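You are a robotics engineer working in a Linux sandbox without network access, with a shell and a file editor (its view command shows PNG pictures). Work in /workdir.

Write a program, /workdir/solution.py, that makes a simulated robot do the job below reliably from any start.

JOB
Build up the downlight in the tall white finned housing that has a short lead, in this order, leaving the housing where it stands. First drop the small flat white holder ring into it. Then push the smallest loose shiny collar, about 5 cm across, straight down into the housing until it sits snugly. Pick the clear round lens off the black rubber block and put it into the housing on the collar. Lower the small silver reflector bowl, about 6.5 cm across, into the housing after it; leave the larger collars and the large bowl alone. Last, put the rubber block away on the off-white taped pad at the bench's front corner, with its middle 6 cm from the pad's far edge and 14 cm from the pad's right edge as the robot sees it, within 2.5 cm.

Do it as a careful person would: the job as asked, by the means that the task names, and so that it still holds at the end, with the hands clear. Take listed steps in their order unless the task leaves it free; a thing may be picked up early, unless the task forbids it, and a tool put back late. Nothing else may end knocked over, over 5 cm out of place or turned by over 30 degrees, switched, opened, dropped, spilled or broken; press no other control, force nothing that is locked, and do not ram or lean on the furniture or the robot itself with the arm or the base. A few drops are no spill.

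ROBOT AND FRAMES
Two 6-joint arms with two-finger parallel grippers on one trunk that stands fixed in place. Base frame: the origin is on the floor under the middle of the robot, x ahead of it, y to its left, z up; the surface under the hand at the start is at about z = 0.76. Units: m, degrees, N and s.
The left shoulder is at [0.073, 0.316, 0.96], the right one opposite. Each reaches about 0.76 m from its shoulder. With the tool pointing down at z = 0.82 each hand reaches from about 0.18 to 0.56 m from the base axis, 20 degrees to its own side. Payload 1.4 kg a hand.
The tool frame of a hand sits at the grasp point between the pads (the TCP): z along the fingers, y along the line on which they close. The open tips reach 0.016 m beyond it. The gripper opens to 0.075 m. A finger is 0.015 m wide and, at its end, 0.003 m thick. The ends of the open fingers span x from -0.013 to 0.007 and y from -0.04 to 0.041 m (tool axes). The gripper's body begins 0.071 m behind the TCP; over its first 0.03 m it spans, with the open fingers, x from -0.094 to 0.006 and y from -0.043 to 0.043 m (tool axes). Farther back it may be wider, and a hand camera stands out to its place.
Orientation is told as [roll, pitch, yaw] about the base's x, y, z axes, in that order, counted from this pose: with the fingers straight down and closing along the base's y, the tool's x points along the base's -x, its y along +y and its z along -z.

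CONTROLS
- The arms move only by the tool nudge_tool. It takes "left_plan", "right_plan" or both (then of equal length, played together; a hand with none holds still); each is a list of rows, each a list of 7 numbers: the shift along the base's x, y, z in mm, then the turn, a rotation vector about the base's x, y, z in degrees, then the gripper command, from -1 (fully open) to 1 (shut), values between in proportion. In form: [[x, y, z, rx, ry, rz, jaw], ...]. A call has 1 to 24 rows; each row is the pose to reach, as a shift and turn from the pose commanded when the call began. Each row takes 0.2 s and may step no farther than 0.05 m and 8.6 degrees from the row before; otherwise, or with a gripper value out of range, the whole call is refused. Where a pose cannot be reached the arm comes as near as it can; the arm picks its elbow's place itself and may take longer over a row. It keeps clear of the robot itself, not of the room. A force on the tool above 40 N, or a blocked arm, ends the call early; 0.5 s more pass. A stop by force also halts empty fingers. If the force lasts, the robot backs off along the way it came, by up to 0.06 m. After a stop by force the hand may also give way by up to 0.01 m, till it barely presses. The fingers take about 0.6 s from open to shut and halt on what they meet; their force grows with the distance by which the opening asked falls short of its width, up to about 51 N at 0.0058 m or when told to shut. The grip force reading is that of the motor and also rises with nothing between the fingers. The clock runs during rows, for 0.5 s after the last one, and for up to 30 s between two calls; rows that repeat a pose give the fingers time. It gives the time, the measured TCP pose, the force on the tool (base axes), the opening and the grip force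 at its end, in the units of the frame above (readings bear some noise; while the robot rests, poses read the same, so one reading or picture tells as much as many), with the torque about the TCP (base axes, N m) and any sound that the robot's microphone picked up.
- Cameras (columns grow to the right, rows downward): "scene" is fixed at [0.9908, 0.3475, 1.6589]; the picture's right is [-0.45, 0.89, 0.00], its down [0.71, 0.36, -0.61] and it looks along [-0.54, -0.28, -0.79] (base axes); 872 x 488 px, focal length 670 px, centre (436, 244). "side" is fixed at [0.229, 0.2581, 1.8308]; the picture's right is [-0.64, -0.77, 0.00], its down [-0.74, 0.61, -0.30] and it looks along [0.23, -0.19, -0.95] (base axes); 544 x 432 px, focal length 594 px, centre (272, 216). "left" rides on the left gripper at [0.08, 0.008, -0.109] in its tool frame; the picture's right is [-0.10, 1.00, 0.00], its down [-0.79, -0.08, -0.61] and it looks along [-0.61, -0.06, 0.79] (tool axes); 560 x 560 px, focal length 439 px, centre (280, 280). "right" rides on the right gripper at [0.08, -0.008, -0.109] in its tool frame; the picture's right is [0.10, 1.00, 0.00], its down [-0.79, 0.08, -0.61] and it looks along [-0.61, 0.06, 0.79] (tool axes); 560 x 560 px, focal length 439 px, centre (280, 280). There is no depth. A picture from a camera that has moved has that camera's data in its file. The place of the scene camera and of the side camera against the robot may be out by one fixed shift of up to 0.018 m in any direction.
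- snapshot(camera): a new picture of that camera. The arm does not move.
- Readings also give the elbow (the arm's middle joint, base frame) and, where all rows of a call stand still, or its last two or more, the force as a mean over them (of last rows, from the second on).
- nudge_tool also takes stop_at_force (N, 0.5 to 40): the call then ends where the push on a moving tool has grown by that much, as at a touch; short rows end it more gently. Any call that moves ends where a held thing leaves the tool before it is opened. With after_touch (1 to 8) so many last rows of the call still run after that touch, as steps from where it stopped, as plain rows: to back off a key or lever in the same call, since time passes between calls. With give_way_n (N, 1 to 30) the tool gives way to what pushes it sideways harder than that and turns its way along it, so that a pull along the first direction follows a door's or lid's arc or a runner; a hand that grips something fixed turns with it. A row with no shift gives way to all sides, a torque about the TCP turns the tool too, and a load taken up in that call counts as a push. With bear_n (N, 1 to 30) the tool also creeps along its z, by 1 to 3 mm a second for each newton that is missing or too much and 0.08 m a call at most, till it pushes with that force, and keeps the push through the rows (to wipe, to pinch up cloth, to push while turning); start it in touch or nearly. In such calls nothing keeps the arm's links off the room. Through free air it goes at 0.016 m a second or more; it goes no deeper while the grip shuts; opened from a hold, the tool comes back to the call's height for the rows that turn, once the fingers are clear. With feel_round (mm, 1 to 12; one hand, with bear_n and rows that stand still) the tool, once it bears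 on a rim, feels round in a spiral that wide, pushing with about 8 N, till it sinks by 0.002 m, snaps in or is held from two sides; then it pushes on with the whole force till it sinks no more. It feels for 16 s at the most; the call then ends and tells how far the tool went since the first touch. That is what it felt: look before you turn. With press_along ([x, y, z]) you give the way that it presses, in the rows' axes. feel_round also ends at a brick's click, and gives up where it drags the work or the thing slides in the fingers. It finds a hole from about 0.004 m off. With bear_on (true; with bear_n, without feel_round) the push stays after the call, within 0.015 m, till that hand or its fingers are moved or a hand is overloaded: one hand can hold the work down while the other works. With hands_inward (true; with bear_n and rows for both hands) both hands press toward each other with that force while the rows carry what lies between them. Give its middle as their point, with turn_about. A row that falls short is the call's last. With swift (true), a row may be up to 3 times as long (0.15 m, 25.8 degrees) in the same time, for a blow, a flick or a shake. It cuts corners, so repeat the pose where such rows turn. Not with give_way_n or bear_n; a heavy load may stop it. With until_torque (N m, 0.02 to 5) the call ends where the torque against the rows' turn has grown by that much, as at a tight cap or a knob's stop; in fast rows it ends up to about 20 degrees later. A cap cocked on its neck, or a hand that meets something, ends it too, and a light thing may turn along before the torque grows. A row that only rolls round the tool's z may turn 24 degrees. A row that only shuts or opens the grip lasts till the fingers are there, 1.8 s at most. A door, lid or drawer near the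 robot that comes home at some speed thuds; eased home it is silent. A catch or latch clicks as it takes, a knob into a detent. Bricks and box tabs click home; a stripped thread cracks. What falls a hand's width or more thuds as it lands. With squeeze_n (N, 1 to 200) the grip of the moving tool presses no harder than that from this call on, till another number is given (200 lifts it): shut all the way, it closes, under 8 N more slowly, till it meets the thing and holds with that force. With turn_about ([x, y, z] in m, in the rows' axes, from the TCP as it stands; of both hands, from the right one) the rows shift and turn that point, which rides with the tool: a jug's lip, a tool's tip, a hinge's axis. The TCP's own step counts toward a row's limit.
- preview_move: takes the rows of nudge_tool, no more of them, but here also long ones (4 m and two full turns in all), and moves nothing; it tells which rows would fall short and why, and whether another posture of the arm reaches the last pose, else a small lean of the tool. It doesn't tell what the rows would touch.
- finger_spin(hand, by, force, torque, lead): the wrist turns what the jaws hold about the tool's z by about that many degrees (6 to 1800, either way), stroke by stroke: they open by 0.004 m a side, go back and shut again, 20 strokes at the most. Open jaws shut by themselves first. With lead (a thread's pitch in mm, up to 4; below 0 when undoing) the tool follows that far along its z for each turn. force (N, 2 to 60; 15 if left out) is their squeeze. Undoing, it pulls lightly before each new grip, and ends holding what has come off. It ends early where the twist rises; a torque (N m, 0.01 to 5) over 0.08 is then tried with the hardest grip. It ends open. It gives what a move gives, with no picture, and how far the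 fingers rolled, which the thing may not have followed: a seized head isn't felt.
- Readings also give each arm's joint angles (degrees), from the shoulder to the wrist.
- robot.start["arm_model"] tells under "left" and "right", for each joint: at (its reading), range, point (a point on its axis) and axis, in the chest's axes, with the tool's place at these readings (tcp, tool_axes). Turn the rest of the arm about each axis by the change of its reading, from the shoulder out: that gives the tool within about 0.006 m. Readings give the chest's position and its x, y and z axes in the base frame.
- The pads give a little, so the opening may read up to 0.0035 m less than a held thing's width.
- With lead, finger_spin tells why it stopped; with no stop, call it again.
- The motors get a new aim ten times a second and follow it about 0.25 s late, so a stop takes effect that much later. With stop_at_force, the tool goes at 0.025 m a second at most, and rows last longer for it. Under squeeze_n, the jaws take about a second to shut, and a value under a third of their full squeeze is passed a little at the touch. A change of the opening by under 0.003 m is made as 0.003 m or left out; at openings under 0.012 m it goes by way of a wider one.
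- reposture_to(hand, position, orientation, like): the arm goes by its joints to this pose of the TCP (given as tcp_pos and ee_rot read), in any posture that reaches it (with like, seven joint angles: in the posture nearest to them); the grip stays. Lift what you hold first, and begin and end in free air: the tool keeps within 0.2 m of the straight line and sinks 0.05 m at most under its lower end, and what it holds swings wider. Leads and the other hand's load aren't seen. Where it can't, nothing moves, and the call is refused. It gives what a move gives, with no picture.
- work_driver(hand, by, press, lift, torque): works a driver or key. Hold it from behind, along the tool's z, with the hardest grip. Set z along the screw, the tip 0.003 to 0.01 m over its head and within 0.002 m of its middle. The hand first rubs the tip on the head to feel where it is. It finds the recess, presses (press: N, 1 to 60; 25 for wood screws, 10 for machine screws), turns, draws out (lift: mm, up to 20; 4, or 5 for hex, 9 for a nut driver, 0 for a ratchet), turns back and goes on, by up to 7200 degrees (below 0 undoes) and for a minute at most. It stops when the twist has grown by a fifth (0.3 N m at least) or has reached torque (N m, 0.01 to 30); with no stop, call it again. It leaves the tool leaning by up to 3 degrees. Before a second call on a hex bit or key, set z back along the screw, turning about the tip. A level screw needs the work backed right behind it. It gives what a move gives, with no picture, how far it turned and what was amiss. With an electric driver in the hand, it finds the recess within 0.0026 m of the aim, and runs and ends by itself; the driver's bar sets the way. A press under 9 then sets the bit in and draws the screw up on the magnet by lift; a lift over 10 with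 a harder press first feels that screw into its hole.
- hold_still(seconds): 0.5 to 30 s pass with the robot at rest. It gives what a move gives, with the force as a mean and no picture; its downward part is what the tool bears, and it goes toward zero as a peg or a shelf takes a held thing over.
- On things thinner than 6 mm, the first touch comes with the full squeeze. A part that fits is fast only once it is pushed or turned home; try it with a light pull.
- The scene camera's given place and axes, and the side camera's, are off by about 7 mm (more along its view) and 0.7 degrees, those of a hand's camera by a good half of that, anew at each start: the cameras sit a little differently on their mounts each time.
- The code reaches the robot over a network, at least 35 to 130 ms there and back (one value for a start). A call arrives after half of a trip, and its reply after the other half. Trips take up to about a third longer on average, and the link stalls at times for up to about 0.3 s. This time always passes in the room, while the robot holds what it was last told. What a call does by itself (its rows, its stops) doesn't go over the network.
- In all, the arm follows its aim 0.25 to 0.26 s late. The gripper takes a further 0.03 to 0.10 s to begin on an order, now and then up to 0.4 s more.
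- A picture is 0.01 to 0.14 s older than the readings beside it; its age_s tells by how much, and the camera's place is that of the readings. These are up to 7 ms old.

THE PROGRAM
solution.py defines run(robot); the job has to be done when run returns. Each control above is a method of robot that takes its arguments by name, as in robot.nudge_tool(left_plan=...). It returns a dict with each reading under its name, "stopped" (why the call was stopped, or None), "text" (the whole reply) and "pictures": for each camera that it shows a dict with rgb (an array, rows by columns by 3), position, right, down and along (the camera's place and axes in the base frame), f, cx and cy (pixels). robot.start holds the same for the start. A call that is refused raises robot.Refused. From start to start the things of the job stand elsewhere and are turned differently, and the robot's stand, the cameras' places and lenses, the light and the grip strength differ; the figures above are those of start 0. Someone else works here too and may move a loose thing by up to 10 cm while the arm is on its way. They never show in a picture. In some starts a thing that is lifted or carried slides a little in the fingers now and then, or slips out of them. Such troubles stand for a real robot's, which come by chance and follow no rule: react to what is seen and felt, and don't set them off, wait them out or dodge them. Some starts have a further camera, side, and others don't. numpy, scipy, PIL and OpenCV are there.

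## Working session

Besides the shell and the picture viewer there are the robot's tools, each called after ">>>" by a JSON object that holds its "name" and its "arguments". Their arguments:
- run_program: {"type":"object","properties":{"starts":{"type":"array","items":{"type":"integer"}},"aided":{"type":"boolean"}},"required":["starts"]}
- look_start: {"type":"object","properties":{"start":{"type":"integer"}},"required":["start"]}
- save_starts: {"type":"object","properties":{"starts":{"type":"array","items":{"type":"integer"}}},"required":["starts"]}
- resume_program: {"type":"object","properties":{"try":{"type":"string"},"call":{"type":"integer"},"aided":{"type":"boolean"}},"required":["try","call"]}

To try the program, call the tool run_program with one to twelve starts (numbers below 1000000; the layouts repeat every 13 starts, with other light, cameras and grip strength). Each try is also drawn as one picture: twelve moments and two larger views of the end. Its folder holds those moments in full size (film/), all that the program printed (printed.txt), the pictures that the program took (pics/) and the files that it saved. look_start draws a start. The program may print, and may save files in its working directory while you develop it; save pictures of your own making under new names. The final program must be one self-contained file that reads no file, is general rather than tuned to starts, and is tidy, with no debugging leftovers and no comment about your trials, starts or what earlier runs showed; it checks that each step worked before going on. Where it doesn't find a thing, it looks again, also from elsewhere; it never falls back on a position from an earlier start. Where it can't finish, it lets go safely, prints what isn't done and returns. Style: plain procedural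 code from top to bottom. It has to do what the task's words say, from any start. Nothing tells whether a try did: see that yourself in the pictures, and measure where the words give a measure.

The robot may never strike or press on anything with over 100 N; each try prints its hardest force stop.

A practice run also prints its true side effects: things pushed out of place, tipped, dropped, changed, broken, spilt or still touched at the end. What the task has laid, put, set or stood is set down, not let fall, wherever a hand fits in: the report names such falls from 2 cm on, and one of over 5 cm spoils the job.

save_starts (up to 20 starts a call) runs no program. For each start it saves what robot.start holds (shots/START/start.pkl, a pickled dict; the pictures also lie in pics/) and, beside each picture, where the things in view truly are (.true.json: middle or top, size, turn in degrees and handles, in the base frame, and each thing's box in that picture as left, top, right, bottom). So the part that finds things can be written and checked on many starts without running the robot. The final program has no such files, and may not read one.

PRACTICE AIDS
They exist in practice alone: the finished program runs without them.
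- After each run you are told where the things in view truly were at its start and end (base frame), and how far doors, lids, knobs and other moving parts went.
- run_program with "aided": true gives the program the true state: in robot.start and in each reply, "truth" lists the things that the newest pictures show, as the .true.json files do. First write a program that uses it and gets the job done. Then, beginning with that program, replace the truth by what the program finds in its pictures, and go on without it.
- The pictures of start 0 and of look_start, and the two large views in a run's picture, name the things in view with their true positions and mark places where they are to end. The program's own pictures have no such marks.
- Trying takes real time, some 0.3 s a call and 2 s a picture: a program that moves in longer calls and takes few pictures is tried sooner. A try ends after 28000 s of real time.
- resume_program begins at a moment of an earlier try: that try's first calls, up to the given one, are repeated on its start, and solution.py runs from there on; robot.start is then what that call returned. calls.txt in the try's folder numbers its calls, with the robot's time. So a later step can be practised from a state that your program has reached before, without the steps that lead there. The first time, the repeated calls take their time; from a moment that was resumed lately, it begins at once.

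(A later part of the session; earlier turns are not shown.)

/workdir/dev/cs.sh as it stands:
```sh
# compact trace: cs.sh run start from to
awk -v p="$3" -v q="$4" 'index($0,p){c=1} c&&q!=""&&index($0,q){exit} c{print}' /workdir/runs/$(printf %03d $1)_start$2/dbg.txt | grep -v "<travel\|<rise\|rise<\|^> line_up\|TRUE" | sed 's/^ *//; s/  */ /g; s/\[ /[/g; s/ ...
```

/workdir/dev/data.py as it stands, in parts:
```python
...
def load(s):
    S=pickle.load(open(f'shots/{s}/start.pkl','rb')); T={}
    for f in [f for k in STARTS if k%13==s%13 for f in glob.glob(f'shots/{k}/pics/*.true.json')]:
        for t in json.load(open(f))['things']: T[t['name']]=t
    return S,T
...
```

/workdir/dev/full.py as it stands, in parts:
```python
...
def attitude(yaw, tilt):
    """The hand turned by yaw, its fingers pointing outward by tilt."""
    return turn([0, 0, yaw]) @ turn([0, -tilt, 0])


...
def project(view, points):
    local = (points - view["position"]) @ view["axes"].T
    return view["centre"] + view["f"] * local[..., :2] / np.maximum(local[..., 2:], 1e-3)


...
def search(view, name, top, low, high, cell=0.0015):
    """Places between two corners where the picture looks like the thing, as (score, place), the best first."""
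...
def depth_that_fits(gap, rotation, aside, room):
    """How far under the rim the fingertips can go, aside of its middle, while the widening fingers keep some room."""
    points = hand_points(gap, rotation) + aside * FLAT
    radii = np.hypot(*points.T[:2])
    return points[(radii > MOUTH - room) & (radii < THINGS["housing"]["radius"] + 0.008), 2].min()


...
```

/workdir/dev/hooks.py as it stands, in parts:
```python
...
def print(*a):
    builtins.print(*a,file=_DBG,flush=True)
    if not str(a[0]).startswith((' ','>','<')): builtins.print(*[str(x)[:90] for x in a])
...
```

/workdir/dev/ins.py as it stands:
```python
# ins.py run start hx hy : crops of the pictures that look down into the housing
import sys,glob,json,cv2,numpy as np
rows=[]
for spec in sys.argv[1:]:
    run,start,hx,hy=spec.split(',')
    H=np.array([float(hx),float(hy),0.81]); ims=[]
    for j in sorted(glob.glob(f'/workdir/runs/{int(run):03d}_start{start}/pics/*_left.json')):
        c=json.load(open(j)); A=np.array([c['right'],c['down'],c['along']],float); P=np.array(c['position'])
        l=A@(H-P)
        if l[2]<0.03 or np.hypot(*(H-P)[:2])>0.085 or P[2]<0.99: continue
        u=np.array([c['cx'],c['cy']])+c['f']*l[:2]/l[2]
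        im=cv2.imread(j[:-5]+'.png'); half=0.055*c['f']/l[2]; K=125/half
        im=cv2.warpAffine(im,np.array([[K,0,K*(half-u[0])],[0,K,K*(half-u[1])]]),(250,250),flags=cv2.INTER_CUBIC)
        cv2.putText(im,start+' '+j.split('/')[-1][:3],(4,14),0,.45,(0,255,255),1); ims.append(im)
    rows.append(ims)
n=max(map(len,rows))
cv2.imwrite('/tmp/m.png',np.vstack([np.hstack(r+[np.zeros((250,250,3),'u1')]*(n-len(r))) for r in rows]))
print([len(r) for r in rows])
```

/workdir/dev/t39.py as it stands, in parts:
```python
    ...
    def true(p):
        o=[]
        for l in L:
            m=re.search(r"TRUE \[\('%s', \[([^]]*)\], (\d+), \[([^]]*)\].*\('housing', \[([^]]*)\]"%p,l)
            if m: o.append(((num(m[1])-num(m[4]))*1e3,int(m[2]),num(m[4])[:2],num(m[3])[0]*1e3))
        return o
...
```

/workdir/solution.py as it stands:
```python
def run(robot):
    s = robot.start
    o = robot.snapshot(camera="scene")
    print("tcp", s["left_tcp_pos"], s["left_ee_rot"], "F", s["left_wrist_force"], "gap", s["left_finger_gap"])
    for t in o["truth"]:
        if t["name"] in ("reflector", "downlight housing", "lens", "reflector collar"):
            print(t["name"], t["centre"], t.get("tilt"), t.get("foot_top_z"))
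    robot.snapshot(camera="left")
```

```bash
cd /workdir; ls -lt --time-style=+%d-%H:%M dev | awk '{printf "%s %s %s; ", $6,$7,$5}' | cut -c1-3500; echo; W=170 sh dev/cs.sh 84 174 "> centre_collar" "> press_collar"; W=170 sh dev/cs.sh 63 109 "> centre_collar" "> press_collar"
```

```text
  ; 30-04:29 peek.py 411; 30-04:21 full.py 61559; 30-04:00 p4_v12.py 26463; 30-04:00 p3_v12.py 17866; 30-04:00 p2_v12.py 10293; 30-04:00 p1_v12.py 6937; 30-04:00 final_v12.py 61559; 30-03:05 t46.py 812; 30-03:05 x46.py 2606; 30-02:28 x45.py 2249; 30-02:10 x44.py 2224; 30-01:49 t43.py 909; 30-01:49 x43.py 1999; 30-01:38 p4.py 26463; 30-01:38 p2.py 10293; 30-01:37 t39.py 2408; 30-01:33 x42.py 1305; 30-01:28 x41.py 1195; 30-01:24 x40.py 1089; 30-01:23 t40.py 1196; 30-01:14 t38.py 2373; 30-01:10 x24.py 1890; 30-01:09 t37.py 1631; 30-00:58 t36.py 1031; 30-00:25 x23.py 1134; 30-00:23 x22.py 2250; 30-00:08 final_v11.py 61103; 30-00:08 p4_v11.py 26155; 30-00:08 p3_v11.py 17866; 30-00:08 p2_v11.py 10145; 30-00:08 p1_v11.py 6937; 30-00:07 ins.py 1054; 29-23:39 p1.py 6937; 29-23:39 t35.py 767; 29-23:38 t34.py 1132; 29-23:38 t33.py 1533; 29-23:21 t32.py 756; 29-23:21 p3.py 17866; 29-23:20 t31.py 1207; 29-23:14 x21.py 2057; 29-23:14 hooks.py 4926; 29-23:05 p4_v10.py 25381; 29-23:05 p3_v10.py 17837; 29-23:05 p2_v10.py 10145; 29-23:05 p1_v10.py 6859; 29-22:47 x20.py 1647; 29-22:46 t30.py 1277; 29-21:44 x19.py 1355; 29-21:20 x18.py 993; 29-21:19 t27.py 1012; 29-21:12 x17.py 2062; 29-21:12 t26.py 1195; 29-21:05 x16.py 1907; 29-21:05 t25.py 471; 29-21:03 t24.py 999; 29-21:03 p4_v9.py 24168; 29-21:03 p3_v9.py 17638; 29-21:03 p2_v9.py 10145; 29-21:03 p1_v9.py 6869; 29-21:02 t23.py 879; 29-20:58 t22.py 1030; 29-20:43 x15.py 697; 29-20:43 p4_v8.py 23016; 29-20:43 p3_v8.py 17638; 29-20:43 p2_v8.py 10145; 29-20:43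 p1_v8.py 6869; 29-20:26 p4_v7.py 23010; 29-20:26 p3_v7.py 17638; 29-20:26 p2_v7.py 10145; 29-20:26 p1_v7.py 6868; 29-20:15 t21.py 534; 29-20:10 x14.py 899; 29-20:08 t20.py 1451; 29-19:58 lg.py 1768; 29-19:57 p4_v6.py 22200; 29-19:57 p3_v6.py 17305; 29-19:57 p2_v6.py 9824; 29-19:57 p1_v6.py 6504; 29-19:55 t19.py 1482; 29-19:53 x13.py 1957; 29-19:51 x12.py 1232; 29-19:49 t18.py 1428; 29-19:48 t17.py 1197; 29-19:38 p4_v5.py 21942; 29-19:38 p3_v5.py 17305; 29-19:38 p2_v5.py 8877; 29-19:38 p1_v5.py 6486; 29-19:35 x11.py 929; 29-19:35 t16.py 1451; 29-19:24 x10.py 402; 29-19:19 t15.py 784; 29-19:17 t14.py 1235; 29-18:51 sm.sh 605; 29-18:49 x9.py 1205; 29-18:46 xr.py 1791; 29-18:42 x8.py 1584; 29-18:41 cs.sh 385; 29-18:35 t13.py 456; 29-18:21 t12.py 592; 29-18:21 p4_v4.py 20844; 29-18:21 p3_v4.py 15950; 29-18:21 p2_v4.py 8685; 29-18:21 p1_v4.py 6101; 29-18:19 t11.py 859; 29-18:16 t10.py 664; 29-18:15 t9.py 794; 29-18:14 tri.py 2545; 29-18:13 x7.py 3099; 29-18:09 x6.py 3634; 29-17:59 x5.py 1254; 29-17:59 p4_v3.py 20656; 29-17:59 p3_v3.py 15950; 29-17:59 p2_v3.py 8685; 29-17:59 p1_v3.py 6059; 29-17:56 t8.py 603; 29-17:54 t7.py 532; 29-17:53 cal.py 3190; 29-17:53 t6.py 277; 29-17:34 x4.py 2231; 29-17:24 x3.py 657; 29-17:24 pairs.py 1583; 29-17:12 p4_v2.py 18585; 29-17:12 p3_v2.py 15802; 29-17:12 p2_v2.py 8030; 29-16:56 an5.py 1736; 29-16:56 x1.py 1400; 29-16:55 an6.py 932; 29-16:51 x2.py 2104; 29-16:46 tr.sh 227; 29-16:39 ed.py 332; 29-16:18 t5.py 862; 29-16:18 p4_v1.py 18495; 29-16:18 p3_v1.py 13930; 29-16:07 mk.sh 155; 29-16:03 t4.py 829; 29-16:03 vis.py 19071; 29-16:03 core_old.py 17868; 29-16:00 t3.py 642; 29-15:59 t2.py 2099; 29-15:56 data.py 612; 29-15:56 t1.py 1099; 29-15:56 core.py 17868; 29-15:46 e13.py 3189; 29-15:44 e12.py 1411; 29-15:42 dbg.py 1468; 29-15:38 e11.py 872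; 29-15:33 e10.py 1289; 29-15:27 e9.py 581; 29-15:23 e8.py 1399; 29-15:20 e7.py 1226; 29-15:19 show.py 967; 29-15:15 e6.py 1409; 29-15:14 rz.py 512; 29-15:13 ba.py 2336; 29-15:13 an4c.

> centre_collar [] t=103.8 call=114
. 115 gap>0.0 tip [636.2 139.1 930.6] 0.0/28 col-H [-6 0] bot 776 t0
[37] rim [597. 129.8 832.3] d [-0.1 -0.4 0.7] tilt [0.1 0. ] q 0.96
. 119 move<reach_in tip [591.5 130.7 814.8] 0.0/28 col-H [-6 0] bot 776 t0
. 120 trim<settle tip [589.1 125.4 814.6] 0.0/27 col-H [-6 0] bot 776 t0
. 121 trim<settle tip [591.3 128.2 816.4] 0.0/27 col-H [-6 0] bot 776 t0
[38] rim [596.9 128.9 832. ] d [-0.1 -0.9 -0.3] tilt [-0. -0.] q 0.92
. 123 trim<settle tip [590.8 126.9 810.1] 0.0/28 col-H [-6 0] bot 776 t0
. 124 centre_collar<g tip [589.5 127.5 805.7] 0.0/27 col-H [-6 0] bot 776 t0
. 125 trim<centre_collar tip [589.8 128.6 805.5] 0.0/27 col-H [-6 0] bot 776 t0
. 126 trim<centre_collar tip [590. 129.1 805.4] 0.0/28 col-H [-6 0] bot 776 t0
. 127 trim<centre_collar tip [590.3 129. 805.7] 0.0/28 col-H [-6 0] bot 776 t0
. 128 trim<centre_collar tip [590.5 129.5 805.4] 0.0/27 col-H [-6 0] bot 776 t0
. 129 trim<centre_collar tip [590.6 129.9 805.5] 0.0/27 col-H [-6 0] bot 776 t0
. 130 centre_collar<g tip [590.4 128.5 807.3] 0.0/28 col-H [-6 0] bot 776 t0
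> look_inside ['collar'] t=118.7 call=131
[39] look_inside housing [595.9 131.6 834.3] d [-1. 2.7 2.3] tilt [0.3 -0.1] q 0.97
[40] look_inside collar [589.6 130. 815. ] d [-6.4 -1.6 4.6] tilt [1.3 -1.5] q 0.56
[41] look_inside ring [591. 133.4 790.3] d [-5. 1.6 4.9] tilt [-2.2 1.2] q 0.48
< tip [635.4 138.1 916.6] gap 0.0 [-6.3 -1.6 0. ]
> centre_collar [] t=121.1 call=134
. 135 gap>0.0 tip [635.3 138.1 916.4] 0.0/27 col-H [-6 0] bot 776 t0
[42] rim [596.7 129.3 832.4] d [-0.3 0.5 0.4] tilt [0.1 0.1] q 0.97
. 139 move<reach_in tip [590.1 129.4 814.3] 0.0/27 col-H [-6 0] bot 776 t0
. 140 trim<settle tip [589.2 126.5 815.6] 0.0/27 col-H [-6 0] bot 776 t0
. 141 trim<settle tip [590.9 128.6 815.5] 0.0/28 col-H [-6 0] bot 776 t0
[43] rim [596.8 129. 832.2] d [0.1 -0.2 -0.2] tilt [-0.1 -0. ] q 0.88
. 143 trim<settle tip [590.8 126.5 812.3] 0.0/27 col-H [-6 0] bot 776 t0
. 144 centre_collar<g tip [587.5 127.9 805.8] 0.0/27 col-H [-6 0] bot 776 t0
. 145 trim<centre_collar tip [588.4 129.8 805.7] 0.0/28 col-H [-6 0] bot 776 t0
. 146 trim<centre_collar tip [588.2 130. 805.2] 0.0/28 col-H [-6 0] bot 776 t0
. 147 trim<centre_collar tip [588.4 130. 805.3] 0.0/28 col-H [-6 0] bot 776 t0
. 148 trim<centre_collar tip [588.7 130.4 805.4] 0.0/27 col-H [-6 0] bot 776 t0
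. 149 trim<centre_collar tip [588.9 129.9 805.6] 0.0/28 col-H [-6 0] bot 776 t0
. 150 centre_collar<g tip [588.3 128.3 807.2] 0.0/28 col-H [-6 0] bot 776 t0
> look_inside ['collar'] t=136.2 call=151
[44] look_inside housing [596. 131.4 834.5] d [-0.8 2.3 2.3] tilt [0.2 -0.1] q 0.99
[45] look_inside collar [589.8 129.8 815.2] d [-6.3 -1.6 4.7] tilt [1.2 -1.3] q 0.60
[46] look_inside ring [591.1 134.4 785.5] d [-5. 2.9 0. ] tilt [-1.1 0.6] q 0.50
< tip [635. 138.1 916.4] gap 0.0 [-6.2 -1.6 0. ]
> centre_collar [] t=90.6 call=97
. 98 gap>0.0 tip [633.1 140.9 919.1] 0.0/32 col-H [-7 1] bot 776 t4
[32] rim [597.1 129.7 832. ] d [-0.1 -1.3 1.3] tilt [0.2 -0.1] q 0.96
. 102 move<reach_in tip [589.6 132.2 814.1] 0.0/31 col-H [-7 1] bot 776 t4
[33] rim [597.1 128.3 832.3] d [0. -1.3 0.3] tilt [-0. -0.] q 0.90
. 104 trim<settle tip [590.1 128.8 810.3] 0.0/32 col-H [-7 1] bot 776 t4
. 105 centre_collar<g tip [589.3 129.7 807.4] 0.0/31 col-H [-7 1] bot 776 t4
. 106 trim<centre_collar tip [589.3 129.6 807.2] 0.0/31 col-H [-7 1] bot 776 t4
. 107 trim<centre_collar tip [590.1 130.6 807.3] 0.0/31 col-H [-7 1] bot 776 t4
. 108 trim<centre_collar tip [590.5 131. 807.3] 0.0/31 col-H [-6 1] bot 776 t4
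. 109 trim<centre_collar tip [591.2 129.7 807.3] 0.0/32 col-H [-5 1] bot 776 t4
. 110 trim<centre_collar tip [599.3 127.1 807.7] 0.0/31 col-H [2 0] bot 776 t4
. 111 centre_collar<g tip [599.9 126.9 809.8] 0.0/32 col-H [3 0] bot 776 t4
> look_inside ['collar'] t=104.0 call=112
[34] look_inside housing [595.7 130.3 834.1] d [-1.4 2. 1.8] tilt [-0.2 0.5] q 0.91
[35] look_inside collar [598.2 131.4 807.3] d [2.7 1.2 -2.7] tilt [-0. -0.5] q 0.66
[36] look_inside ring [598.3 134.1 801.4] d [3. 3.9 16.3] tilt [1.6 -0.5] q 0.51
< tip [635.8 137.3 920.2] gap 0.0 [2.7 1.2 -0. ]
```

```bash
cd /workdir; python3 dev/ins.py 89,1028,0.547,0.088; python3 - <<'E'
import cv2,numpy as np
m=cv2.imread('/tmp/m.png'); n=m.shape[1]//250
t=[m[:,k*250:(k+1)*250] for k in range(n)]
t+= [t[0]*0]*(-n%6)
cv2.imwrite('/tmp/m.png',np.vstack([np.hstack(t[k:k+6]) for k in range(0,len(t),6)]))
E
cat dev/xr.py; cat dev/x22.py dev/x23.py
```

```text
[10]

_AM={'left': {'at': [-38.9, 4.63, 0.0, 90.97, 84.01, 90.65, -38.81], 'range': [[-148.0, 173.0], [-88.0, 118.0], [0.0, 0.0], [2.0, 175.0], [-88.0, 88.0], [2.0, 178.0], [-118.0, 118.0]], 'point': [[0.06, 0.3, -0.0409], [0.0756, 0.3125, 0.0], [0.0756, 0.3125, 0.0], [0.0922, 0.3259, 0.2631], [0.2865, 0.4827, 0.2989], [0.3176, 0.5079, 0.2252], [0.2868, 0.4835, 0.1896]], 'axis': [[0.0, 0.0, -1.0], [-0.628, 0.7782, 0.0], [0.0, 0.0, 0.0], [-0.628, 0.7782, 0.0], [-0.628, 0.7782, 0.0], [0.7782, 0.628, 0.0068], [0.0018, -0.0131, 0.9999]], 'slides': [False, False, False, False, False, False, False], 'tcp': [0.2426, 0.4852, 0.0587], 'tool_axes': [[-1.0, -0.0017, 0.0018], [-0.0017, 0.9999, 0.0131], [-0.0018, 0.0131, -0.9999]]}, 'right': {'at': [39.89, 8.59, 0.0, 86.34, 84.86, 89.7, 39.71], 'range': [[-148.0, 173.0], [-88.0, 118.0], [0.0, 0.0], [2.0, 175.0], [-88.0,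 88.0], [2.0, 178.0], [-118.0, 118.0]], 'point': [[0.06, -0.3, -0.0409], [0.0753, -0.2872, 0.0], [0.0753, -0.2872, 0.0], [0.1056, -0.2619, 0.261], [0.2968, -0.102, 0.2997], [0.3274, -0.0765, 0.2259], [0.2971, -0.1016, 0.1905]], 'axis': [[0.0, 0.0, 1.0], [-0.6413, 0.7673, 0.0], [0.0, 0.0, 0.0], [-0.6413, 0.7673, 0.0], [-0.6413, 0.7673, 0.0], [-0.7673, -0.6413, -0.0037], [-0.0006, 0.0064, -1.0]], 'slides': [False, False, False, False, False, False, False], 'tcp': [0.253, -0.1009, 0.0595], 'tool_axes': [[-1.0, -0.0031, 0.0005], [-0.0031, 1.0, 0.0064], [-0.0006, 0.0064, -1.0]]}}

def _resumed(robot,housing):
    st=robot.r.start; st.setdefault('arm_model',_AM); st['pictures']=robot.snapshot(camera='left')['pictures']|robot.snapshot(camera='right')['pictures']
    arm=new_arm(robot,'left'); arm['inward']=-1
    return arm,dict(robot=robot, left=arm, places={'housing':np.array(housing)}, loose=[], shifts={}, asides={})

def _off():
    T=_R['T']; h=T['downlight housing']; o=[]
    for n in ('holder ring','reflector collar'):
        t=T.get(n); o.append(None if not t else '%s t%s'%(((np.array(t['centre'])-h['centre'])[:2]*1e3).round(),t.get('tilt')))
    return o
def by_hole(arm,site,aside):
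    top=reach_in(arm,site,aside,THINGS['collar']['seat'])
    settle(arm,top-.002*UP,.0015,tries=3)
    tip,rot=tip_pose(arm); d=site['aside']-aside
    move(arm,tip+d+clipped(d*10,.002),rot)
    rise(arm, site["places"]["housing"][2] + 0.015)
def lifted(arm,site,aside):
    P=builtins.print
    top=reach_in(arm,site,aside,THINGS['collar']['seat'])
    touch_down(arm,top[2]-.002)
    P('in',((tip_pose(arm)[0]-top)*1e3).round(1),end=' ')
    set_gap(arm,.014); P('gap',reading(arm,'finger_gap'),end=' ')
    tip,rot=tip_pose(arm)
    move(arm,tip+.007*UP,rot)
    see_rim(arm,site,hand_view(arm),.008); P(_off(),end=' ')
    goal=(site['places']['housing']+site['aside'])*FLAT+(tip[2]+.005)*UP
    settle(arm,goal,.001)
    set_gap(arm,0.0)
    rise(arm, site["places"]["housing"][2] + 0.015)
def _run(robot):
    arm,site=_resumed(robot,HOUSING); P=builtins.print; _R['part']='collar'
    site.update(hands={n:['left'] for n in THINGS},loose=['housing'],shifts={'scene':np.zeros(3)},aside=np.zeros(3))
    set_gap(arm,0.075); locate(arm,site,'housing')
    for k in range(4):
        a=look_inside(arm,site,'collar'); P(_off(),'seen',None if a is None else (a*1e3).round(1))
        if a is None or np.linalg.norm(a)<.004 or k==3: break
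        FIX(arm,site,a)
HOUSING=[.547,.088,.827]
def pinched(arm,site,aside):
    P=builtins.print
    top=reach_in(arm,site,aside,THINGS['collar']['seat'])
    set_gap(arm,.038)
    tip,rot=tip_pose(arm)
    move(arm,top-DEEP*UP,rot); settle(arm,top-DEEP*UP,.0015,tries=3)
    P('in',((tip_pose(arm)[0]-top)*1e3).round(1),end=' ')
    set_gap(arm,0,squeeze_n=SQ); P('gap',reading(arm,'finger_gap'),end=' ')
    tip,rot=tip_pose(arm)
    move(arm,tip+.008*UP,rot)
    see_rim(arm,site,hand_view(arm),.008); P('gap',reading(arm,'finger_gap'),_off(),end=' ')
    goal=(site['places']['housing']+site['aside'])*FLAT+(tip[2]+.006)*UP
    settle(arm,goal,.001)
    set_gap(arm,0.038)
    rise(arm, site["places"]["housing"][2] + 0.015)

def _off():
    T=_R['T']; h=T['downlight housing']; t=T['reflector collar']
    return ((np.array(t['centre'])-h['centre'])[:2]*1e3).round()
def stroke(arm,site,aside,shift,down):
    top=reach_in(arm,site,aside,THINGS['collar']['seat'])
    touch_down(arm,top[2]-.006)
    tip,rot=tip_pose(arm)
    move(arm,tip+shift-down*UP,rot)
    rise(arm, site["places"]["housing"][2] + 0.015)
def _run(robot):
    arm,site=_resumed(robot,HOUSING); P=builtins.print; _R['part']='collar'
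    site.update(hands={n:['left'] for n in THINGS},loose=['housing'],shifts={'scene':np.zeros(3)},aside=np.zeros(3))
    set_gap(arm,0.075); locate(arm,site,'housing')
    a=look_inside(arm,site,'collar'); last=_off()
    for k in range(12):
        if a is None: P('unseen'); break
        goal=np.zeros(3) if np.linalg.norm(a)>.003 else .005*turn([0,0,k*110])[:,0]
        down=(.001,.003)[k//6]
        stroke(arm,site,a,goal-a,down); ask=(goal-a)[:2]*1e3
        a=look_inside(arm,site,'collar'); now=_off()
        P(down,'ask',ask.round(),'got',now-last,'at',now,'seen',None if a is None else (a[:2]*1e3).round()); last=now
HOUSING=[.547,.088,.827]
```

View /tmp/m.png

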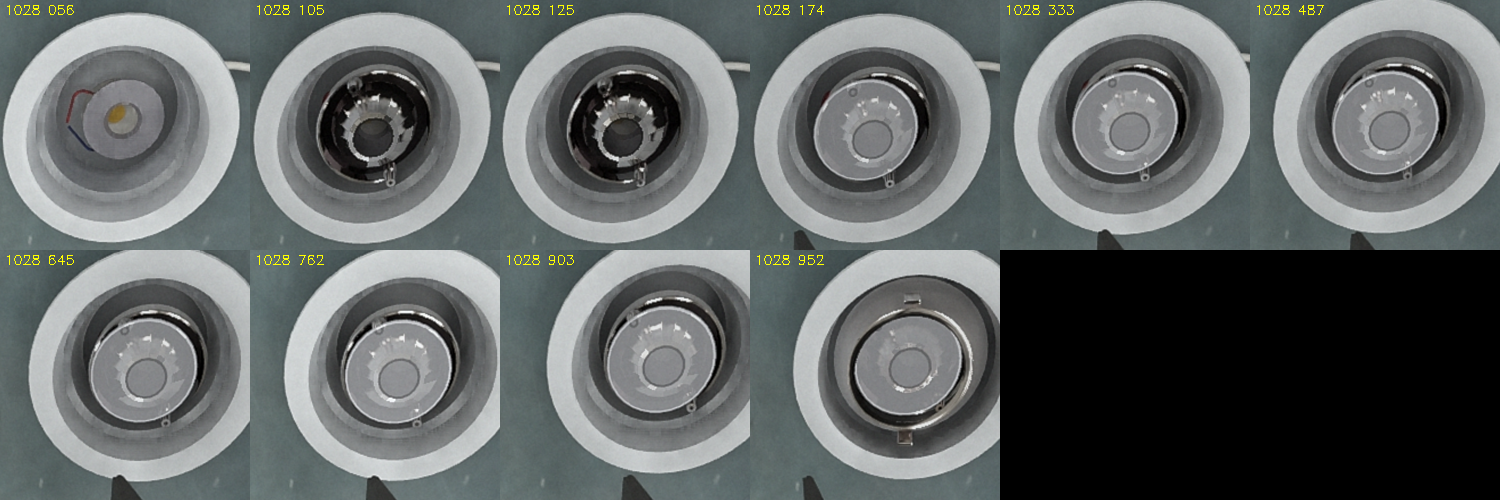

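```bash
cd /workdir; for d in runs/06[4-9]* runs/07[0-9]*; do if grep -q "_resumed" $d/solution.py 2>/dev/null; then echo "== $d $(grep -h '^FIX\|^DEEP\|^SQ' $d/solution.py | tr '\n' ' ')"; cut -c1-220 $d/printed.txt | head -16; fi; done; cat dev/x24.py
```

```text
== runs/073_start1002 FIX=by_hole 
['[0. 0.] t0', '[-5.  3.] t4'] seen [-4.8  3.3  0. ]
['[ 3. -1.] t0', '[-3.  2.] t4'] seen [-2.6  2.5  0. ]
calls 30 pics 9 real 34 s cpu 1
== runs/074_start1002 FIX=lifted 
['[0. 0.] t0', '[-5.  3.] t4'] seen [-4.8  3.2  0. ]
in [ 1.2 -1.6  1.7] gap 0.0139 ['[ 1. -1.] t0', '[-5.  2.] t4'] ['[ 1. -1.] t0', '[-5.  2.] t4'] seen [-4.3  2.9  0. ]
in [ 2.2 -1.8  2.5] gap 0.0139 ['[ 1. -2.] t0', '[-5.  1.] t4'] ['[ 1. -2.] t0', '[-5.  1.] t4'] seen [-4.9  1.1 -0. ]
in [ 3.2 -0.7  2.8] gap 0.0139 ['[ 2. -4.] t0', '[-4.  0.] t4'] ['[ 2. -4.] t0', '[-4.  0.] t4'] seen [-3.8  0.2 -0. ]
calls 93 pics 18 real 97 s cpu 3
== runs/075_start1002 FIX=pinched; DEEP=.005; SQ=15 
['[0. 0.] t0', '[-5.  3.] t4'] seen [-4.7  3.3  0. ]
in [ 0.7 -1.2 -3.7] gap 0.0 gap 0.0 ['[13. -6.] t0', '[ 6. -2.] t4'] ['[13. -6.] t0', '[ 6. -2.] t4'] seen [ 5.6 -1.6  0. ]
in [ 1.3 -0.5 -3.7] gap 0.0 gap 0.0 ['[12. -8.] t0', '[ 5. -4.] t4'] ['[12. -8.] t0', '[ 5. -4.] t4'] seen [ 3.6 -1.7 -0. ]
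calls 58 pics 14 real 54 s cpu 2
== runs/076_start1002 
0.001 ask [ 5. -3.] got [ 3. -1.] at [-2.  2.] seen [-2.  2.]
0.001 ask [-0.  2.] got [0. 0.] at [-2.  2.] seen [-2.  2.]
0.001 ask [-2. -6.] got [ 1. -1.] at [-1.  1.] seen [-1.  2.]
0.001 ask [ 5. -4.] got [0. 0.] at [-1.  1.] seen [-0.  1.]
0.001 ask [1. 4.] got [0. 0.] at [-1.  1.] seen [-1.  2.]
0.001 ask [-4. -2.] got [ 0. -1.] at [-1.  0.] seen [-1.  1.]
0.003 ask [ 3. -6.] got [ 2. -1.] at [ 1. -1.] seen [2. 0.]
0.003 ask [1. 4.] got [0. 0.] at [ 1. -1.] seen [2. 0.]
0.003 ask [-6.  1.] got [0. 0.] at [ 1. -1.] seen [2. 0.]
0.003 ask [-2. -5.] got [1. 0.] at [ 2. -1.] seen [ 2. -0.]
0.003 ask [3. 2.] got [0. 0.] at [ 2. -1.] seen [ 2. -0.]
0.003 ask [-5.  4.] got [ 0. -1.] at [ 2. -2.] seen [ 3. -0.]
calls 230 pics 42 real 205 s cpu 7

def _run(robot):
    left, right = new_arm(robot, "left"), new_arm(robot, "right"); arm=left; P=builtins.print
    left["inward"], right["inward"] = -1, 1
    site = dict(robot=robot, left=left, right=right, places={}, aside=np.zeros(3),loose=["housing", "ring", "reflector", "lens", "collar"],
                hands={name: ["left"] for name in THINGS},shifts={camera: np.zeros(3) for camera in ("scene", "side") if camera in robot.start["pictures"]})
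    if tip_pose(right)[0][1] > -0.25: rest(right, joint_angles(right)[0])
    register(site,locate(left, site, "housing")['top'])
    top=locate(arm,site,'collar')['top']; _R['part']='collar'
    C=lambda:np.array(_R['T']['reflector collar']['centre'])*1e3
    for depth,ahead,sq in CASES:
        try:
            rot=attitude(bearing(arm,top),25); out=np.cross(rot[:,1],UP)
            set_gap(arm,.06); travel(arm,top+.03*UP,rot)
            for h in (.011,None):
                f=confirm(arm,bench_view(arm),'collar',top,.025)
                if not f: f=locate(arm,site,'collar')
                top=f['top']
                if h: move(arm,top+h*UP,rot)
            set_gap(arm,.042)
            tip=top+ahead*out-depth*UP; move(arm,tip,rot); settle(arm,tip,.001)
            t0=tip_pose(arm)[0]; c0=C()
            set_gap(arm,0,squeeze_n=sq); g=reading(arm,'finger_gap'); t1=tip_pose(arm)[0]; c1=C()
            move(arm,t1+.01*UP,rot); hand_view(arm); c2=C(); g2=reading(arm,'finger_gap')
            P('d%.1f a%.1f sq%d'%((top-t0)[2]*1e3,(t0-top)@out*1e3,sq),'gap %.1f %.1f'%(g*1e3,g2*1e3),'up %.1f'%((t1-t0)[2]*1e3),'shift',(c1-c0).round(),'lift',(c2-c1).round())
            move(arm,t1+.001*UP,rot); set_gap(arm,.06); rise(arm,top[2]+.03)
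        except RuntimeError as t: P(t); let_go(arm)
CASES=[(.005,.002,3),(.008,.002,3),(.011,.002,3),(.008,.004,3),(.008,0,3),(.008,.002,8),(.011,.002,8),(.003,.002,3),(.008,.002,1.5)]
```

```bash
cd /workdir; for d in runs/07[7-9]* runs/08[0-3]*; do echo "== $d"; cut -c1-220 $d/printed.txt | head -14; done 2>/dev/null | head -120; cat dev/t39.py
```

```text
== runs/077_start1012
done
== runs/077_start1013
done
== runs/077_start1014
reflector: the reflector is not to be seen under the hand
done
== runs/077_start1015
block: the block is not to be seen under the hand
done
== runs/077_start1016
done
== runs/077_start1017
done
== runs/077_start1018
stopped: it found no way there; nothing moved
not done: block
== runs/077_start1019
done
== runs/077_start1020
done
== runs/077_start1021
done
== runs/078_start1021
tcp [0.5941, 0.0293, 0.8382] [0.4, -34.6, -27.0] gap 0.051
holder ring [0.597, 0.034, 0.778] 0 [0.776, 0.779]
downlight housing [0.597, 0.033, 0.794] 0 [0.76, 0.828]
reflector collar [0.595, 0.034, 0.824] 1 [0.809, 0.838]
== runs/079_start1021
tcp [0.6192, 0.0441, 0.9354] [-28.0, 7.4, 78.9] gap 0.0
holder ring [0.598, 0.034, 0.778] 0 [0.776, 0.779]
downlight housing [0.597, 0.033, 0.794] 0 [0.76, 0.828]
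reflector collar [0.593, 0.034, 0.792] 4 [0.775, 0.808]
== runs/080_start164
stopped (left hand): the held thing left the tool; the commanded pose is now the measured one
stopped (left hand): the held thing left the tool; the commanded pose is now the measured one
stopped (left hand): the held thing left the tool; the commanded pose is now the measured one
stopped (left hand): the held thing left the tool; the commanded pose is now the measured one
stopped (left hand): the held thing left the tool; the commanded pose is now the measured one
stopped (left hand): the held thing left the tool; the commanded pose is now the measured one
stopped (left hand): the held thing left the tool; the commanded pose is now the measured one
stopped (left hand): the held thing left the tool; the commanded pose is now the measured one
stopped (left hand): the held thing left the tool; the commanded pose is now the measured one
calls 152 pics 27 real 167 s cpu 7
== runs/081_start165
== runs/082_start165
== runs/083_start165
import sys; sys.path.insert(0,'/workdir/dev')
import re,glob,numpy as np
num=lambda s:np.array([float(x) for x in re.findall(r'-?\d+\.?\d*',s)])
R=[];K=[]
for d in sorted(glob.glob(sys.argv[1] if len(sys.argv)>1 else '/workdir/runs/0[5-9]*_start*/dbg.txt')):
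    L=open(d).read().split('\n')
    def true(p):
        o=[]
        for l in L:
            m=re.search(r"TRUE \[\('%s', \[([^]]*)\], (\d+), \[([^]]*)\].*\('housing', \[([^]]*)\]"%p,l)
            if m: o.append(((num(m[1])-num(m[4]))*1e3,int(m[2]),num(m[4])[:2],num(m[3])[0]*1e3))
        return o
    r,c=true('ring'),true('collar'); k=[i for i,l in enumerate(L) if 'release collar' in l]
    if len(r)<2 or len(c)!=2 or len(k)!=1: continue
    k=k[0]
    tip=lambda l:num(re.search(r'tip \[([^]]*)\]',l)[1])
    b=[l for l in L[:k] if l.startswith('      .')][-1]; a=[l for l in L[k:] if l.startswith('      .')][0]
    u=c[0][2]-[.073,.316]; dist=np.linalg.norm(u); u=np.r_[u/dist,0]; v=np.cross([0,0,1],u)
    dt=tip(a)-tip(b); fall=c[1][0]-c[0][0]; rel=c[0][0]-r[-1][0]; land=c[1][0]-r[-1][0]
    R.append((dist*1e3,dt@u,dt@v,dt[2],fall@u,fall@v,rel@u,rel@v,land@u,land@v,c[0][1],c[0][3],c[1][1],'move<' in b)); K.append(d.split('/')[-2])
R=np.array(R,float); N='dist du dv dz fallu fallv relu relv landu landv tilt0 bot0 tilt1 lastmove'.split(); C=np.corrcoef(R.T)
print(len(R))
for i,n in enumerate(N): print('%8s mean %7.2f sd %5.2f  corr fallu %5.2f fallv %5.2f landu %5.2f landv %5.2f'%(n,R[:,i].mean(),R[:,i].std(),C[4,i],C[5,i],C[8,i],C[9,i]))
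np.set_printoptions(precision=1,suppress=True,linewidth=200)
for k,r in zip(K,R):
    if np.hypot(r[8],r[9])>2.9 or r[12]>1 or len(R)<25: print(k,r)
import pickle
if len(sys.argv)==1:
    K2,R2=pickle.load(open('/tmp/t38.pkl','rb')); assert K2==K
    N2='run dist err errz free0 free1 dz dz2 dconf ctilt ringerr trimerr rel'.split()
    cols={n:R2[:,i] for i,n in enumerate(N2)}; cols.update({n:R[:,i] for i,n in enumerate(N)})
    for use in (['trimerr'],['trimerr','du'],['trimerr','du','free0'],['trimerr','du','free0','tilt0','dist','dz2','dconf','ctilt']):
        X=np.c_[np.ones(len(R)),np.array([cols[u]-cols[u].mean() for u in use]).T]; y=cols['landu']; c=np.linalg.lstsq(X,y,rcond=None)[0]; res=y-X@c; s=np.sqrt(res@res/(len(y)-len(c))); se=s*np.sqrt(np.diag(np.linalg.inv(X.T@X)))
        print(' '.join('%s %.3f(%.2f)'%(n,a,b) for n,a,b in zip(['c']+use,c,se)),'resid %.2f'%s)
```

```bash
cd /workdir; grep -n "collar" runs/090_start1033/dbg.txt | head -20 | cut -c1-200; ls runs/090_start1033/pics/*_left.png | sed -n 10,24p | xargs -n1 basename | tr '\n' ' '; python3 - <<'E'
import json,glob
for f in sorted(glob.glob('/workdir/shots/*/pics/*scene.true.json'))[:1]:
    for t in json.load(open(f)) if isinstance(json.load(open(f)),list) else json.load(open(f)).get('things',[]):
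        if 'collar' in t['name'] or t['name']=='reflector': print(t)
E
```

```text
57:> build_in ['collar'] t=37.1 call=46
58:> locate ['collar'] t=37.1 call=46
62:   [14] confirm collar [407.9 -63.5 795.6] d [-3.1  4.5  7.6] tilt [0.  0.2]  q 0.90 err [-2.1 -3.5  7.6]
63:> take ['collar', 33] t=41.6 call=52
67:   [15] confirm collar [403.9 -67.3 798.1] d [-4.6 -3.6  2.3] tilt [-0.6  1. ]  q 0.93 err [-6.1 -7.3 10.1]
70:   [16] confirm collar [403.9 -68.4 799.1] d [-0.9 -1.7  1.1] tilt [-0.   0.1]  q 0.89 err [-6.1 -8.4 11.1]
74:   [17] see_load collar [403.3 -65.8 815.5] d [ 0.4  0.4 -0.3] tilt [0.1 0.5]  q 0.69 err [-5.7 -6.8 12.5]
75:> put_in ['collar'] t=51.5 call=63
82:   [18] see_load collar [587.4   6.4 875.2] d [0. 0. 0.] tilt [0.2 0.7]  q 0.62 err [-3.6 -5.6 12.2]
85:   [20] see_load collar [593.    4.9 881.7] d [0. 0. 0.] tilt [-1.1  0.4]  q 0.60 err [-4.  -5.1 11.7]
88:   [22] see_load collar [589.6   3.2 872.3] d [0. 0. 0.] tilt [-1.   1.5]  q 0.61 err [-4.4 -5.8 11.3]
105:  release collar top [590.5   6.9 846. ] off [-3.   2.1 18.7]
106:  TRUE [('collar', [0.594, 0.011, 0.822], 2, [0.807, 0.837]), ('housing', [0.593, 0.011, 0.794], 0, [0.76, 0.828])]
108:  TRUE [('collar', [0.595, 0.011, 0.79], 0, [0.776, 0.804]), ('housing', [0.593, 0.011, 0.794], 0, [0.76, 0.828])]
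111:> look_inside ['collar'] t=72.3 call=90
115:   [31] look_inside collar [596.3   8.1 817.3] d [2.1 0.3 0.3] tilt [0.1 0.4]  q 0.90 err [ 1.3 -2.9 13.3]
118:> press_collar [] t=74.6 call=93
126:      . 101 press_collar<g tip [588.7   6.4 811.1] F [ 4.5 -2.4  4.7] gap 0.0/11  H [593  11 794] t0 col-H [2 0] bot 776 t0
127:      . 102 press_collar<g tip [586.6   6.  807.6] F [-1.  -0.1 12.1] gap 0.0/11  H [593  11 794] t0 col-H [2 0] bot 776 t0
128:      . 103 press_collar<g tip [584.9   6.5 804.9] F [-0.6  1.1 17.9] gap 0.0/11  H [593  11 794] t0 col-H [2 0] bot 776 t0
040_left.png 042_left.png 044_left.png 052_left.png 058_left.png 063_left.png 066_left.png 071_left.png 078_left.png 080_left.png 082_left.png 085_left.png 087_left.png 091_left.png 093_left.png {'name': 'reflector collar', 'centre': [0.46, 0.14, 0.774], 'size': [0.053, 0.053, 0.028], 'yaw': -90.0, 'tilt': 0, 'foot_top_z': [0.76, 0.788], 'box': [447, 287, 481, 321]}
{'name': 'reflector', 'centre': [0.48, 0.34, 0.776], 'size': [0.069, 0.066, 0.033], 'yaw': -90.0, 'tilt': 0, 'foot_top_z': [0.76, 0.793], 'box': [558, 347, 606, 392]}
{'name': 'right torque collar', 'centre': [0.425, -0.205, 0.971], 'moves': 'turns', 'axis': [0.01, 0.0, 1.0], 'pivot': [0.425, -0.205, 0.971], 'now': 60.0, 'shut_open': [0.0, 200.0], 'box': [259, 117, 278, 131]}
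```

```bash
cd /workdir; python3 - <<'E'
import cv2,numpy as np,json
d='runs/090_start1033/pics/'
ims=[]
for n in ('058','063','066','071'):
    im=cv2.imread(d+n+'_left.png'); c=json.load(open(d+n+'_left.json'))
    A=np.array([c['right'],c['down'],c['along']],float); P=np.array(c['position'])
    H=np.array([0.406,-0.066,0.785 if n!='071' else 0.805]); l=A@(H-P); u=np.array([c['cx'],c['cy']])+c['f']*l[:2]/l[2]
    half=0.045*c['f']/l[2]; K=350/half
    ims.append(cv2.warpAffine(im,np.array([[K,0,K*(half-u[0])],[0,K,K*(half-u[1])]]),(700,700),flags=cv2.INTER_CUBIC))
    print(n,A.round(2),P)
cv2.imwrite('/tmp/m.png',np.vstack([np.hstack(ims[:2]),np.hstack(ims[2:])]))
E
```

```text
058 [[ 0.79  0.62  0.02]
 [ 0.37 -0.49  0.79]
 [ 0.5  -0.61 -0.61]] [0.299  0.0609 1.0296]
063 [[ 0.77  0.63  0.05]
 [ 0.14 -0.25  0.96]
 [ 0.62 -0.74 -0.28]] [0.3222 0.0383 0.8894]
066 [[ 0.78  0.63  0.03]
 [ 0.16 -0.24  0.96]
 [ 0.61 -0.74 -0.28]] [0.3179 0.037  0.8664]
071 [[ 0.77  0.63  0.03]
 [ 0.17 -0.25  0.95]
 [ 0.61 -0.74 -0.3 ]] [0.3212 0.0341 0.8568]
```

View /tmp/m.png

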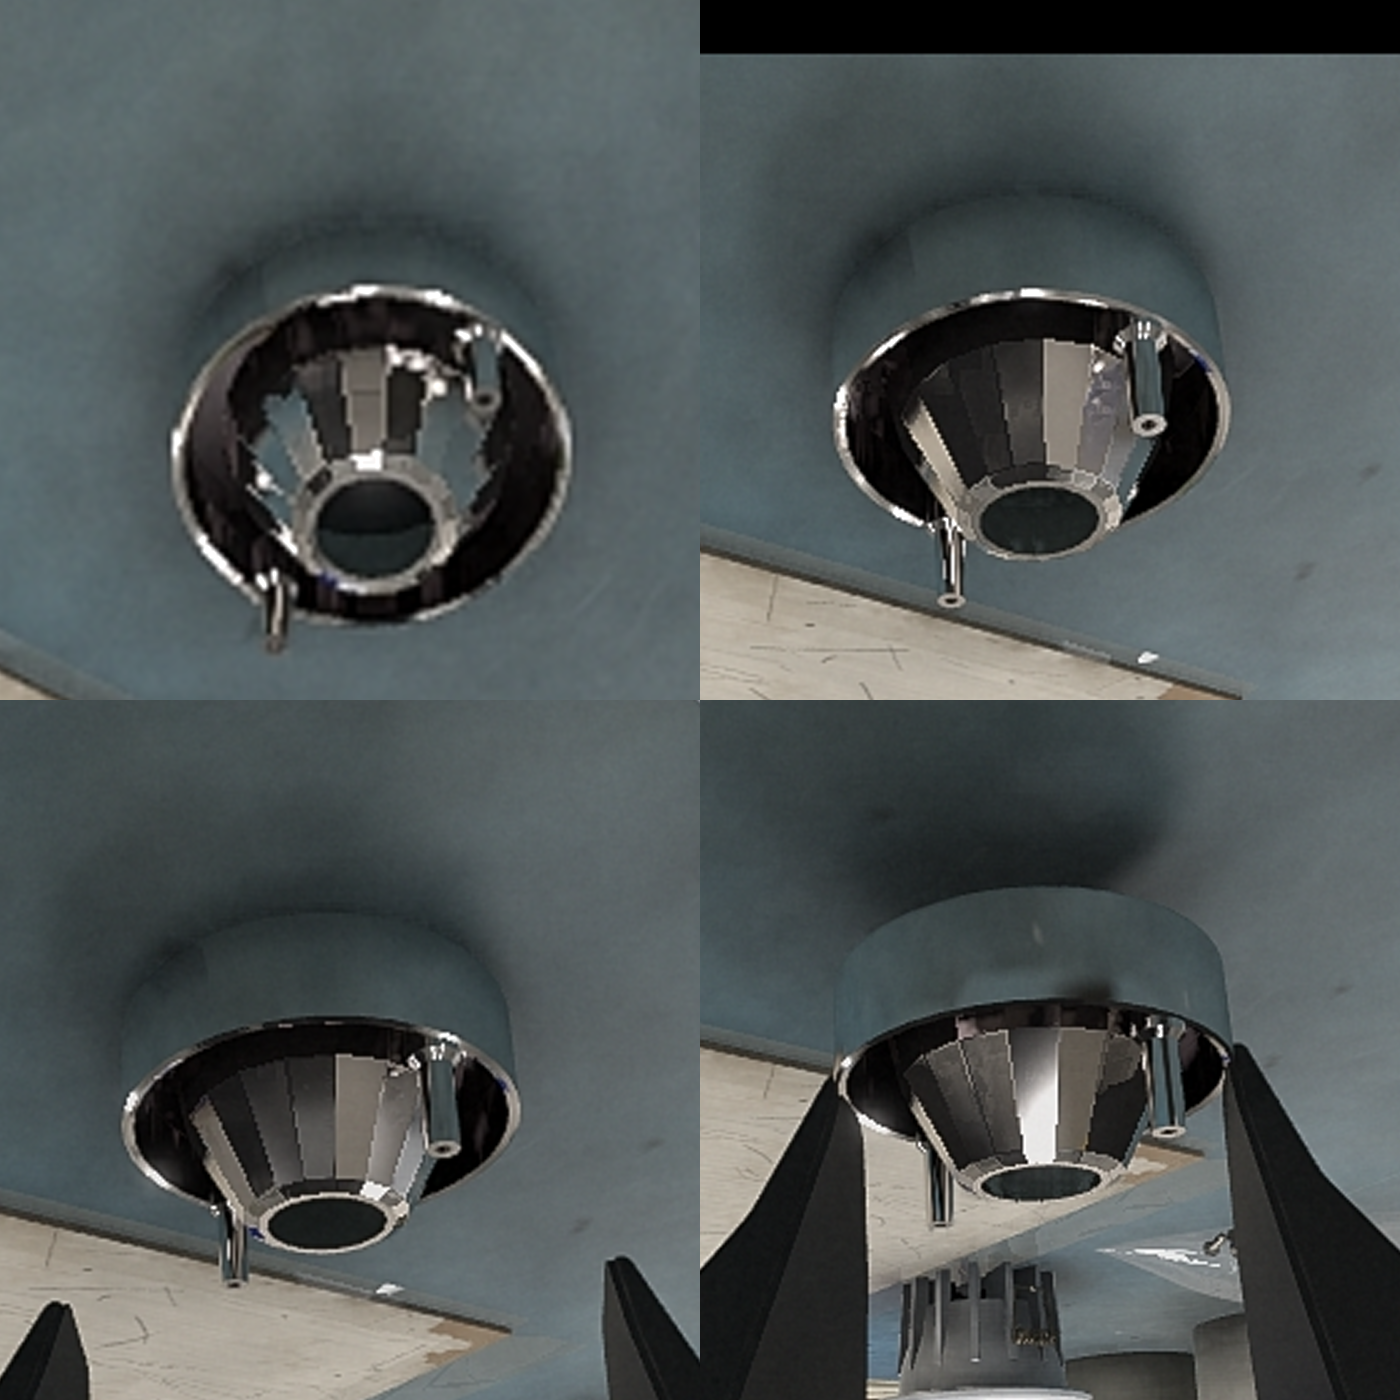

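```bash
cd /workdir; cat > dev/t47.py <<'E'
import sys; sys.path.insert(0,'/workdir/dev')
import pickle,json,numpy as np
from full import *
from scipy.optimize import least_squares
L=pickle.load(open('/workdir/runs/090_start1033/log.pkl','rb'))
d='/workdir/runs/090_start1033/pics/'
for k,n,pts in ((14,'058',[(485,402),(275,648),(375,525)]),(15,'063',[(448,423),(250,600),(337,515)]),(16,'066',[(442,446),(233,583),(328,525)])):
    c=json.load(open(d+n+'_left.json')); A=np.array([c['right'],c['down'],c['along']],float); P=np.array(c['position'])
    H=np.array([0.406,-0.066,0.785]); l=A@(H-P); u=np.array([c['cx'],c['cy']])+c['f']*l[:2]/l[2]
    half=0.045*c['f']/l[2]; K=350/half
    px=np.array(pts)/K-half+u
    v=L[k]['view']; top=L[k]['found']['top']
    r=least_squares(lambda q:(project(v,top+np.array([[q[0],q[1],q[2]],[-q[0],-q[1],q[2]]]))-px[:2]).ravel(),[0,.02,0])
    print(n,(r.x*1e3).round(1),r.fun.round(1),(project(v,top)-px[2]).round(1))
E
python3 dev/t47.py
```

```text
058 [-1.1 23.   0.5] [-0.1  0.  -0.1  0. ] [-0.2  0.8]
063 [-1.4 23.4 -0.1] [ 0.3  0.   0.4 -0.1] [0.7 2.5]
066 [-1.1 23.2 -0.3] [ 0.3  0.   0.4 -0.1] [-0.4 -0.3]
```

```bash
cd /workdir; cat > dev/t48.py <<'E'
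import sys; sys.path.insert(0,'/workdir/dev')
import re,glob,numpy as np
from full import *
np.set_printoptions(precision=1,suppress=True,linewidth=200)
for tilt in (23,29,35,41):
    for gap in (.030,.035,.041,.0552):
        print(tilt,gap,[ '%s:%.0f'%(a,1e3*depth_that_fits(gap,attitude(0,tilt),np.array([a[0],a[1],0])*1e-3,0.001)) for a in ((0,0),(3,0),(6,0),(-3,0),(-6,0),(0,3),(0,6))])
num=lambda s:np.array([float(x) for x in re.findall(r'-?\d+\.?\d*',s)])
R=[]
for d in sorted(glob.glob('/workdir/runs/0[5-9]*_start*/dbg.txt')):
    o=[]
    for l in open(d):
        m=re.search(r"TRUE \[\('ring', \[([^]]*)\], (\d+), \[([^]]*)\].*\('housing', \[([^]]*)\]",l)
        if m: o.append(((num(m[1])-num(m[4]))*1e3,int(m[2]),num(m[4])[:2],num(m[3])[0]*1e3))
    if len(o)==2:
        u=o[0][2]-[.073,.316]; u=np.r_[u/np.linalg.norm(u),0]; v=np.cross([0,0,1],u)
        R.append((o[0][0]@u,o[0][0]@v,o[0][3],o[0][1],o[1][0]@u,o[1][0]@v,o[1][1]))
R=np.array(R); print(len(R),R.mean(0),R.std(0)); r=np.hypot(R[:,4],R[:,5]); print(np.histogram(r,np.arange(0,13)-.01)[0])
E
python3 dev/t48.py;  for f in $(grep -l "> centre_ring" runs/*/dbg.txt); do echo $f $(awk '/> centre_ring/{c=1;first=""} c&&/rin-H/{match($0,/rin-H \[[^]]*\] bot [0-9]* t[0-9]*/); s=substr($0,RSTART+6,RLENGTH-6); if(first=="")first=s; last=s} c&&/> look_inside/{c=0; printf " | %s => %s", first,last}' $f | sed 's/  */ /g; s/\[ /[/g'); done
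```

```text
23 0.03 ['(0, 0):37', '(3, 0):39', '(6, 0):40', '(-3, 0):34', '(-6, 0):31', '(0, 3):32', '(0, 6):28']
23 0.035 ['(0, 0):33', '(3, 0):35', '(6, 0):36', '(-3, 0):31', '(-6, 0):29', '(0, 3):29', '(0, 6):24']
23 0.041 ['(0, 0):29', '(3, 0):31', '(6, 0):30', '(-3, 0):27', '(-6, 0):24', '(0, 3):24', '(0, 6):19']
23 0.0552 ['(0, 0):16', '(3, 0):17', '(6, 0):13', '(-3, 0):13', '(-6, 0):10', '(0, 3):6', '(0, 6):-1']
29 0.03 ['(0, 0):32', '(3, 0):34', '(6, 0):36', '(-3, 0):30', '(-6, 0):27', '(0, 3):29', '(0, 6):24']
29 0.035 ['(0, 0):29', '(3, 0):31', '(6, 0):33', '(-3, 0):27', '(-6, 0):24', '(0, 3):25', '(0, 6):22']
29 0.041 ['(0, 0):25', '(3, 0):27', '(6, 0):29', '(-3, 0):24', '(-6, 0):21', '(0, 3):22', '(0, 6):17']
29 0.0552 ['(0, 0):14', '(3, 0):16', '(6, 0):16', '(-3, 0):11', '(-6, 0):9', '(0, 3):5', '(0, 6):-1']
35 0.03 ['(0, 0):28', '(3, 0):29', '(6, 0):32', '(-3, 0):25', '(-6, 0):23', '(0, 3):24', '(0, 6):22']
35 0.035 ['(0, 0):25', '(3, 0):27', '(6, 0):29', '(-3, 0):23', '(-6, 0):21', '(0, 3):22', '(0, 6):19']
35 0.041 ['(0, 0):22', '(3, 0):23', '(6, 0):25', '(-3, 0):20', '(-6, 0):18', '(0, 3):19', '(0, 6):14']
35 0.0552 ['(0, 0):12', '(3, 0):14', '(6, 0):15', '(-3, 0):10', '(-6, 0):7', '(0, 3):5', '(0, 6):-1']
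41 0.03 ['(0, 0):24', '(3, 0):25', '(6, 0):27', '(-3, 0):21', '(-6, 0):19', '(0, 3):21', '(0, 6):18']
41 0.035 ['(0, 0):21', '(3, 0):23', '(6, 0):25', '(-3, 0):20', '(-6, 0):18', '(0, 3):19', '(0, 6):16']
41 0.041 ['(0, 0):19', '(3, 0):21', '(6, 0):22', '(-3, 0):17', '(-6, 0):15', '(0, 3):16', '(0, 6):12']
41 0.0552 ['(0, 0):10', '(3, 0):12', '(6, 0):13', '(-3, 0):8', '(-6, 0):6', '(0, 3):4', '(0, 6):-1']
79 [ -1.1   0.1 805.3   4.1  -1.    0.1   2.3] [ 3.9  0.7  8.8 19.7  3.7  0.9 20.1]
[ 6 45 11  6  2  2  0  0  1  1  2  0]
runs/066_start118/dbg.txt | [-9 4] bot 776 t0 => [-5 3] bot 776 t0 | [0 7] bot 776 t0 => [0 7] bot 776 t0
runs/066_start120/dbg.txt | [-11 8] bot 776 t0 => [-5 5] bot 776 t0 | [-5 5] bot 776 t0 => [-3 4] bot 776 t0 | [1 10] bot 776 t0 => [2 7] bot 776 t0 | [2 7] bot 776 t0 => [3 6] bot 776 t0
runs/066_start124/dbg.txt | [-13 6] bot 776 t0 => [-13 6] bot 776 t0 | [-13 6] bot 776 t0 => [-13 6] bot 776 t0 | [-13 6] bot 776 t0 => [-13 6] bot 776 t0 | [-13 6] bot 776 t0 => [-13 6] bot 776 t0 | [-12 7] bot 776 t0 => [-12 6] bot 776 t0 | [-12 6] bot 776 t0 => [-11 6] bot 776 t0 | [-12 8] bot 776 t0 => [-12 8] bot 776 t0 | [-12 8] bot 776 t0 => [-12 7] bot 776 t0
```

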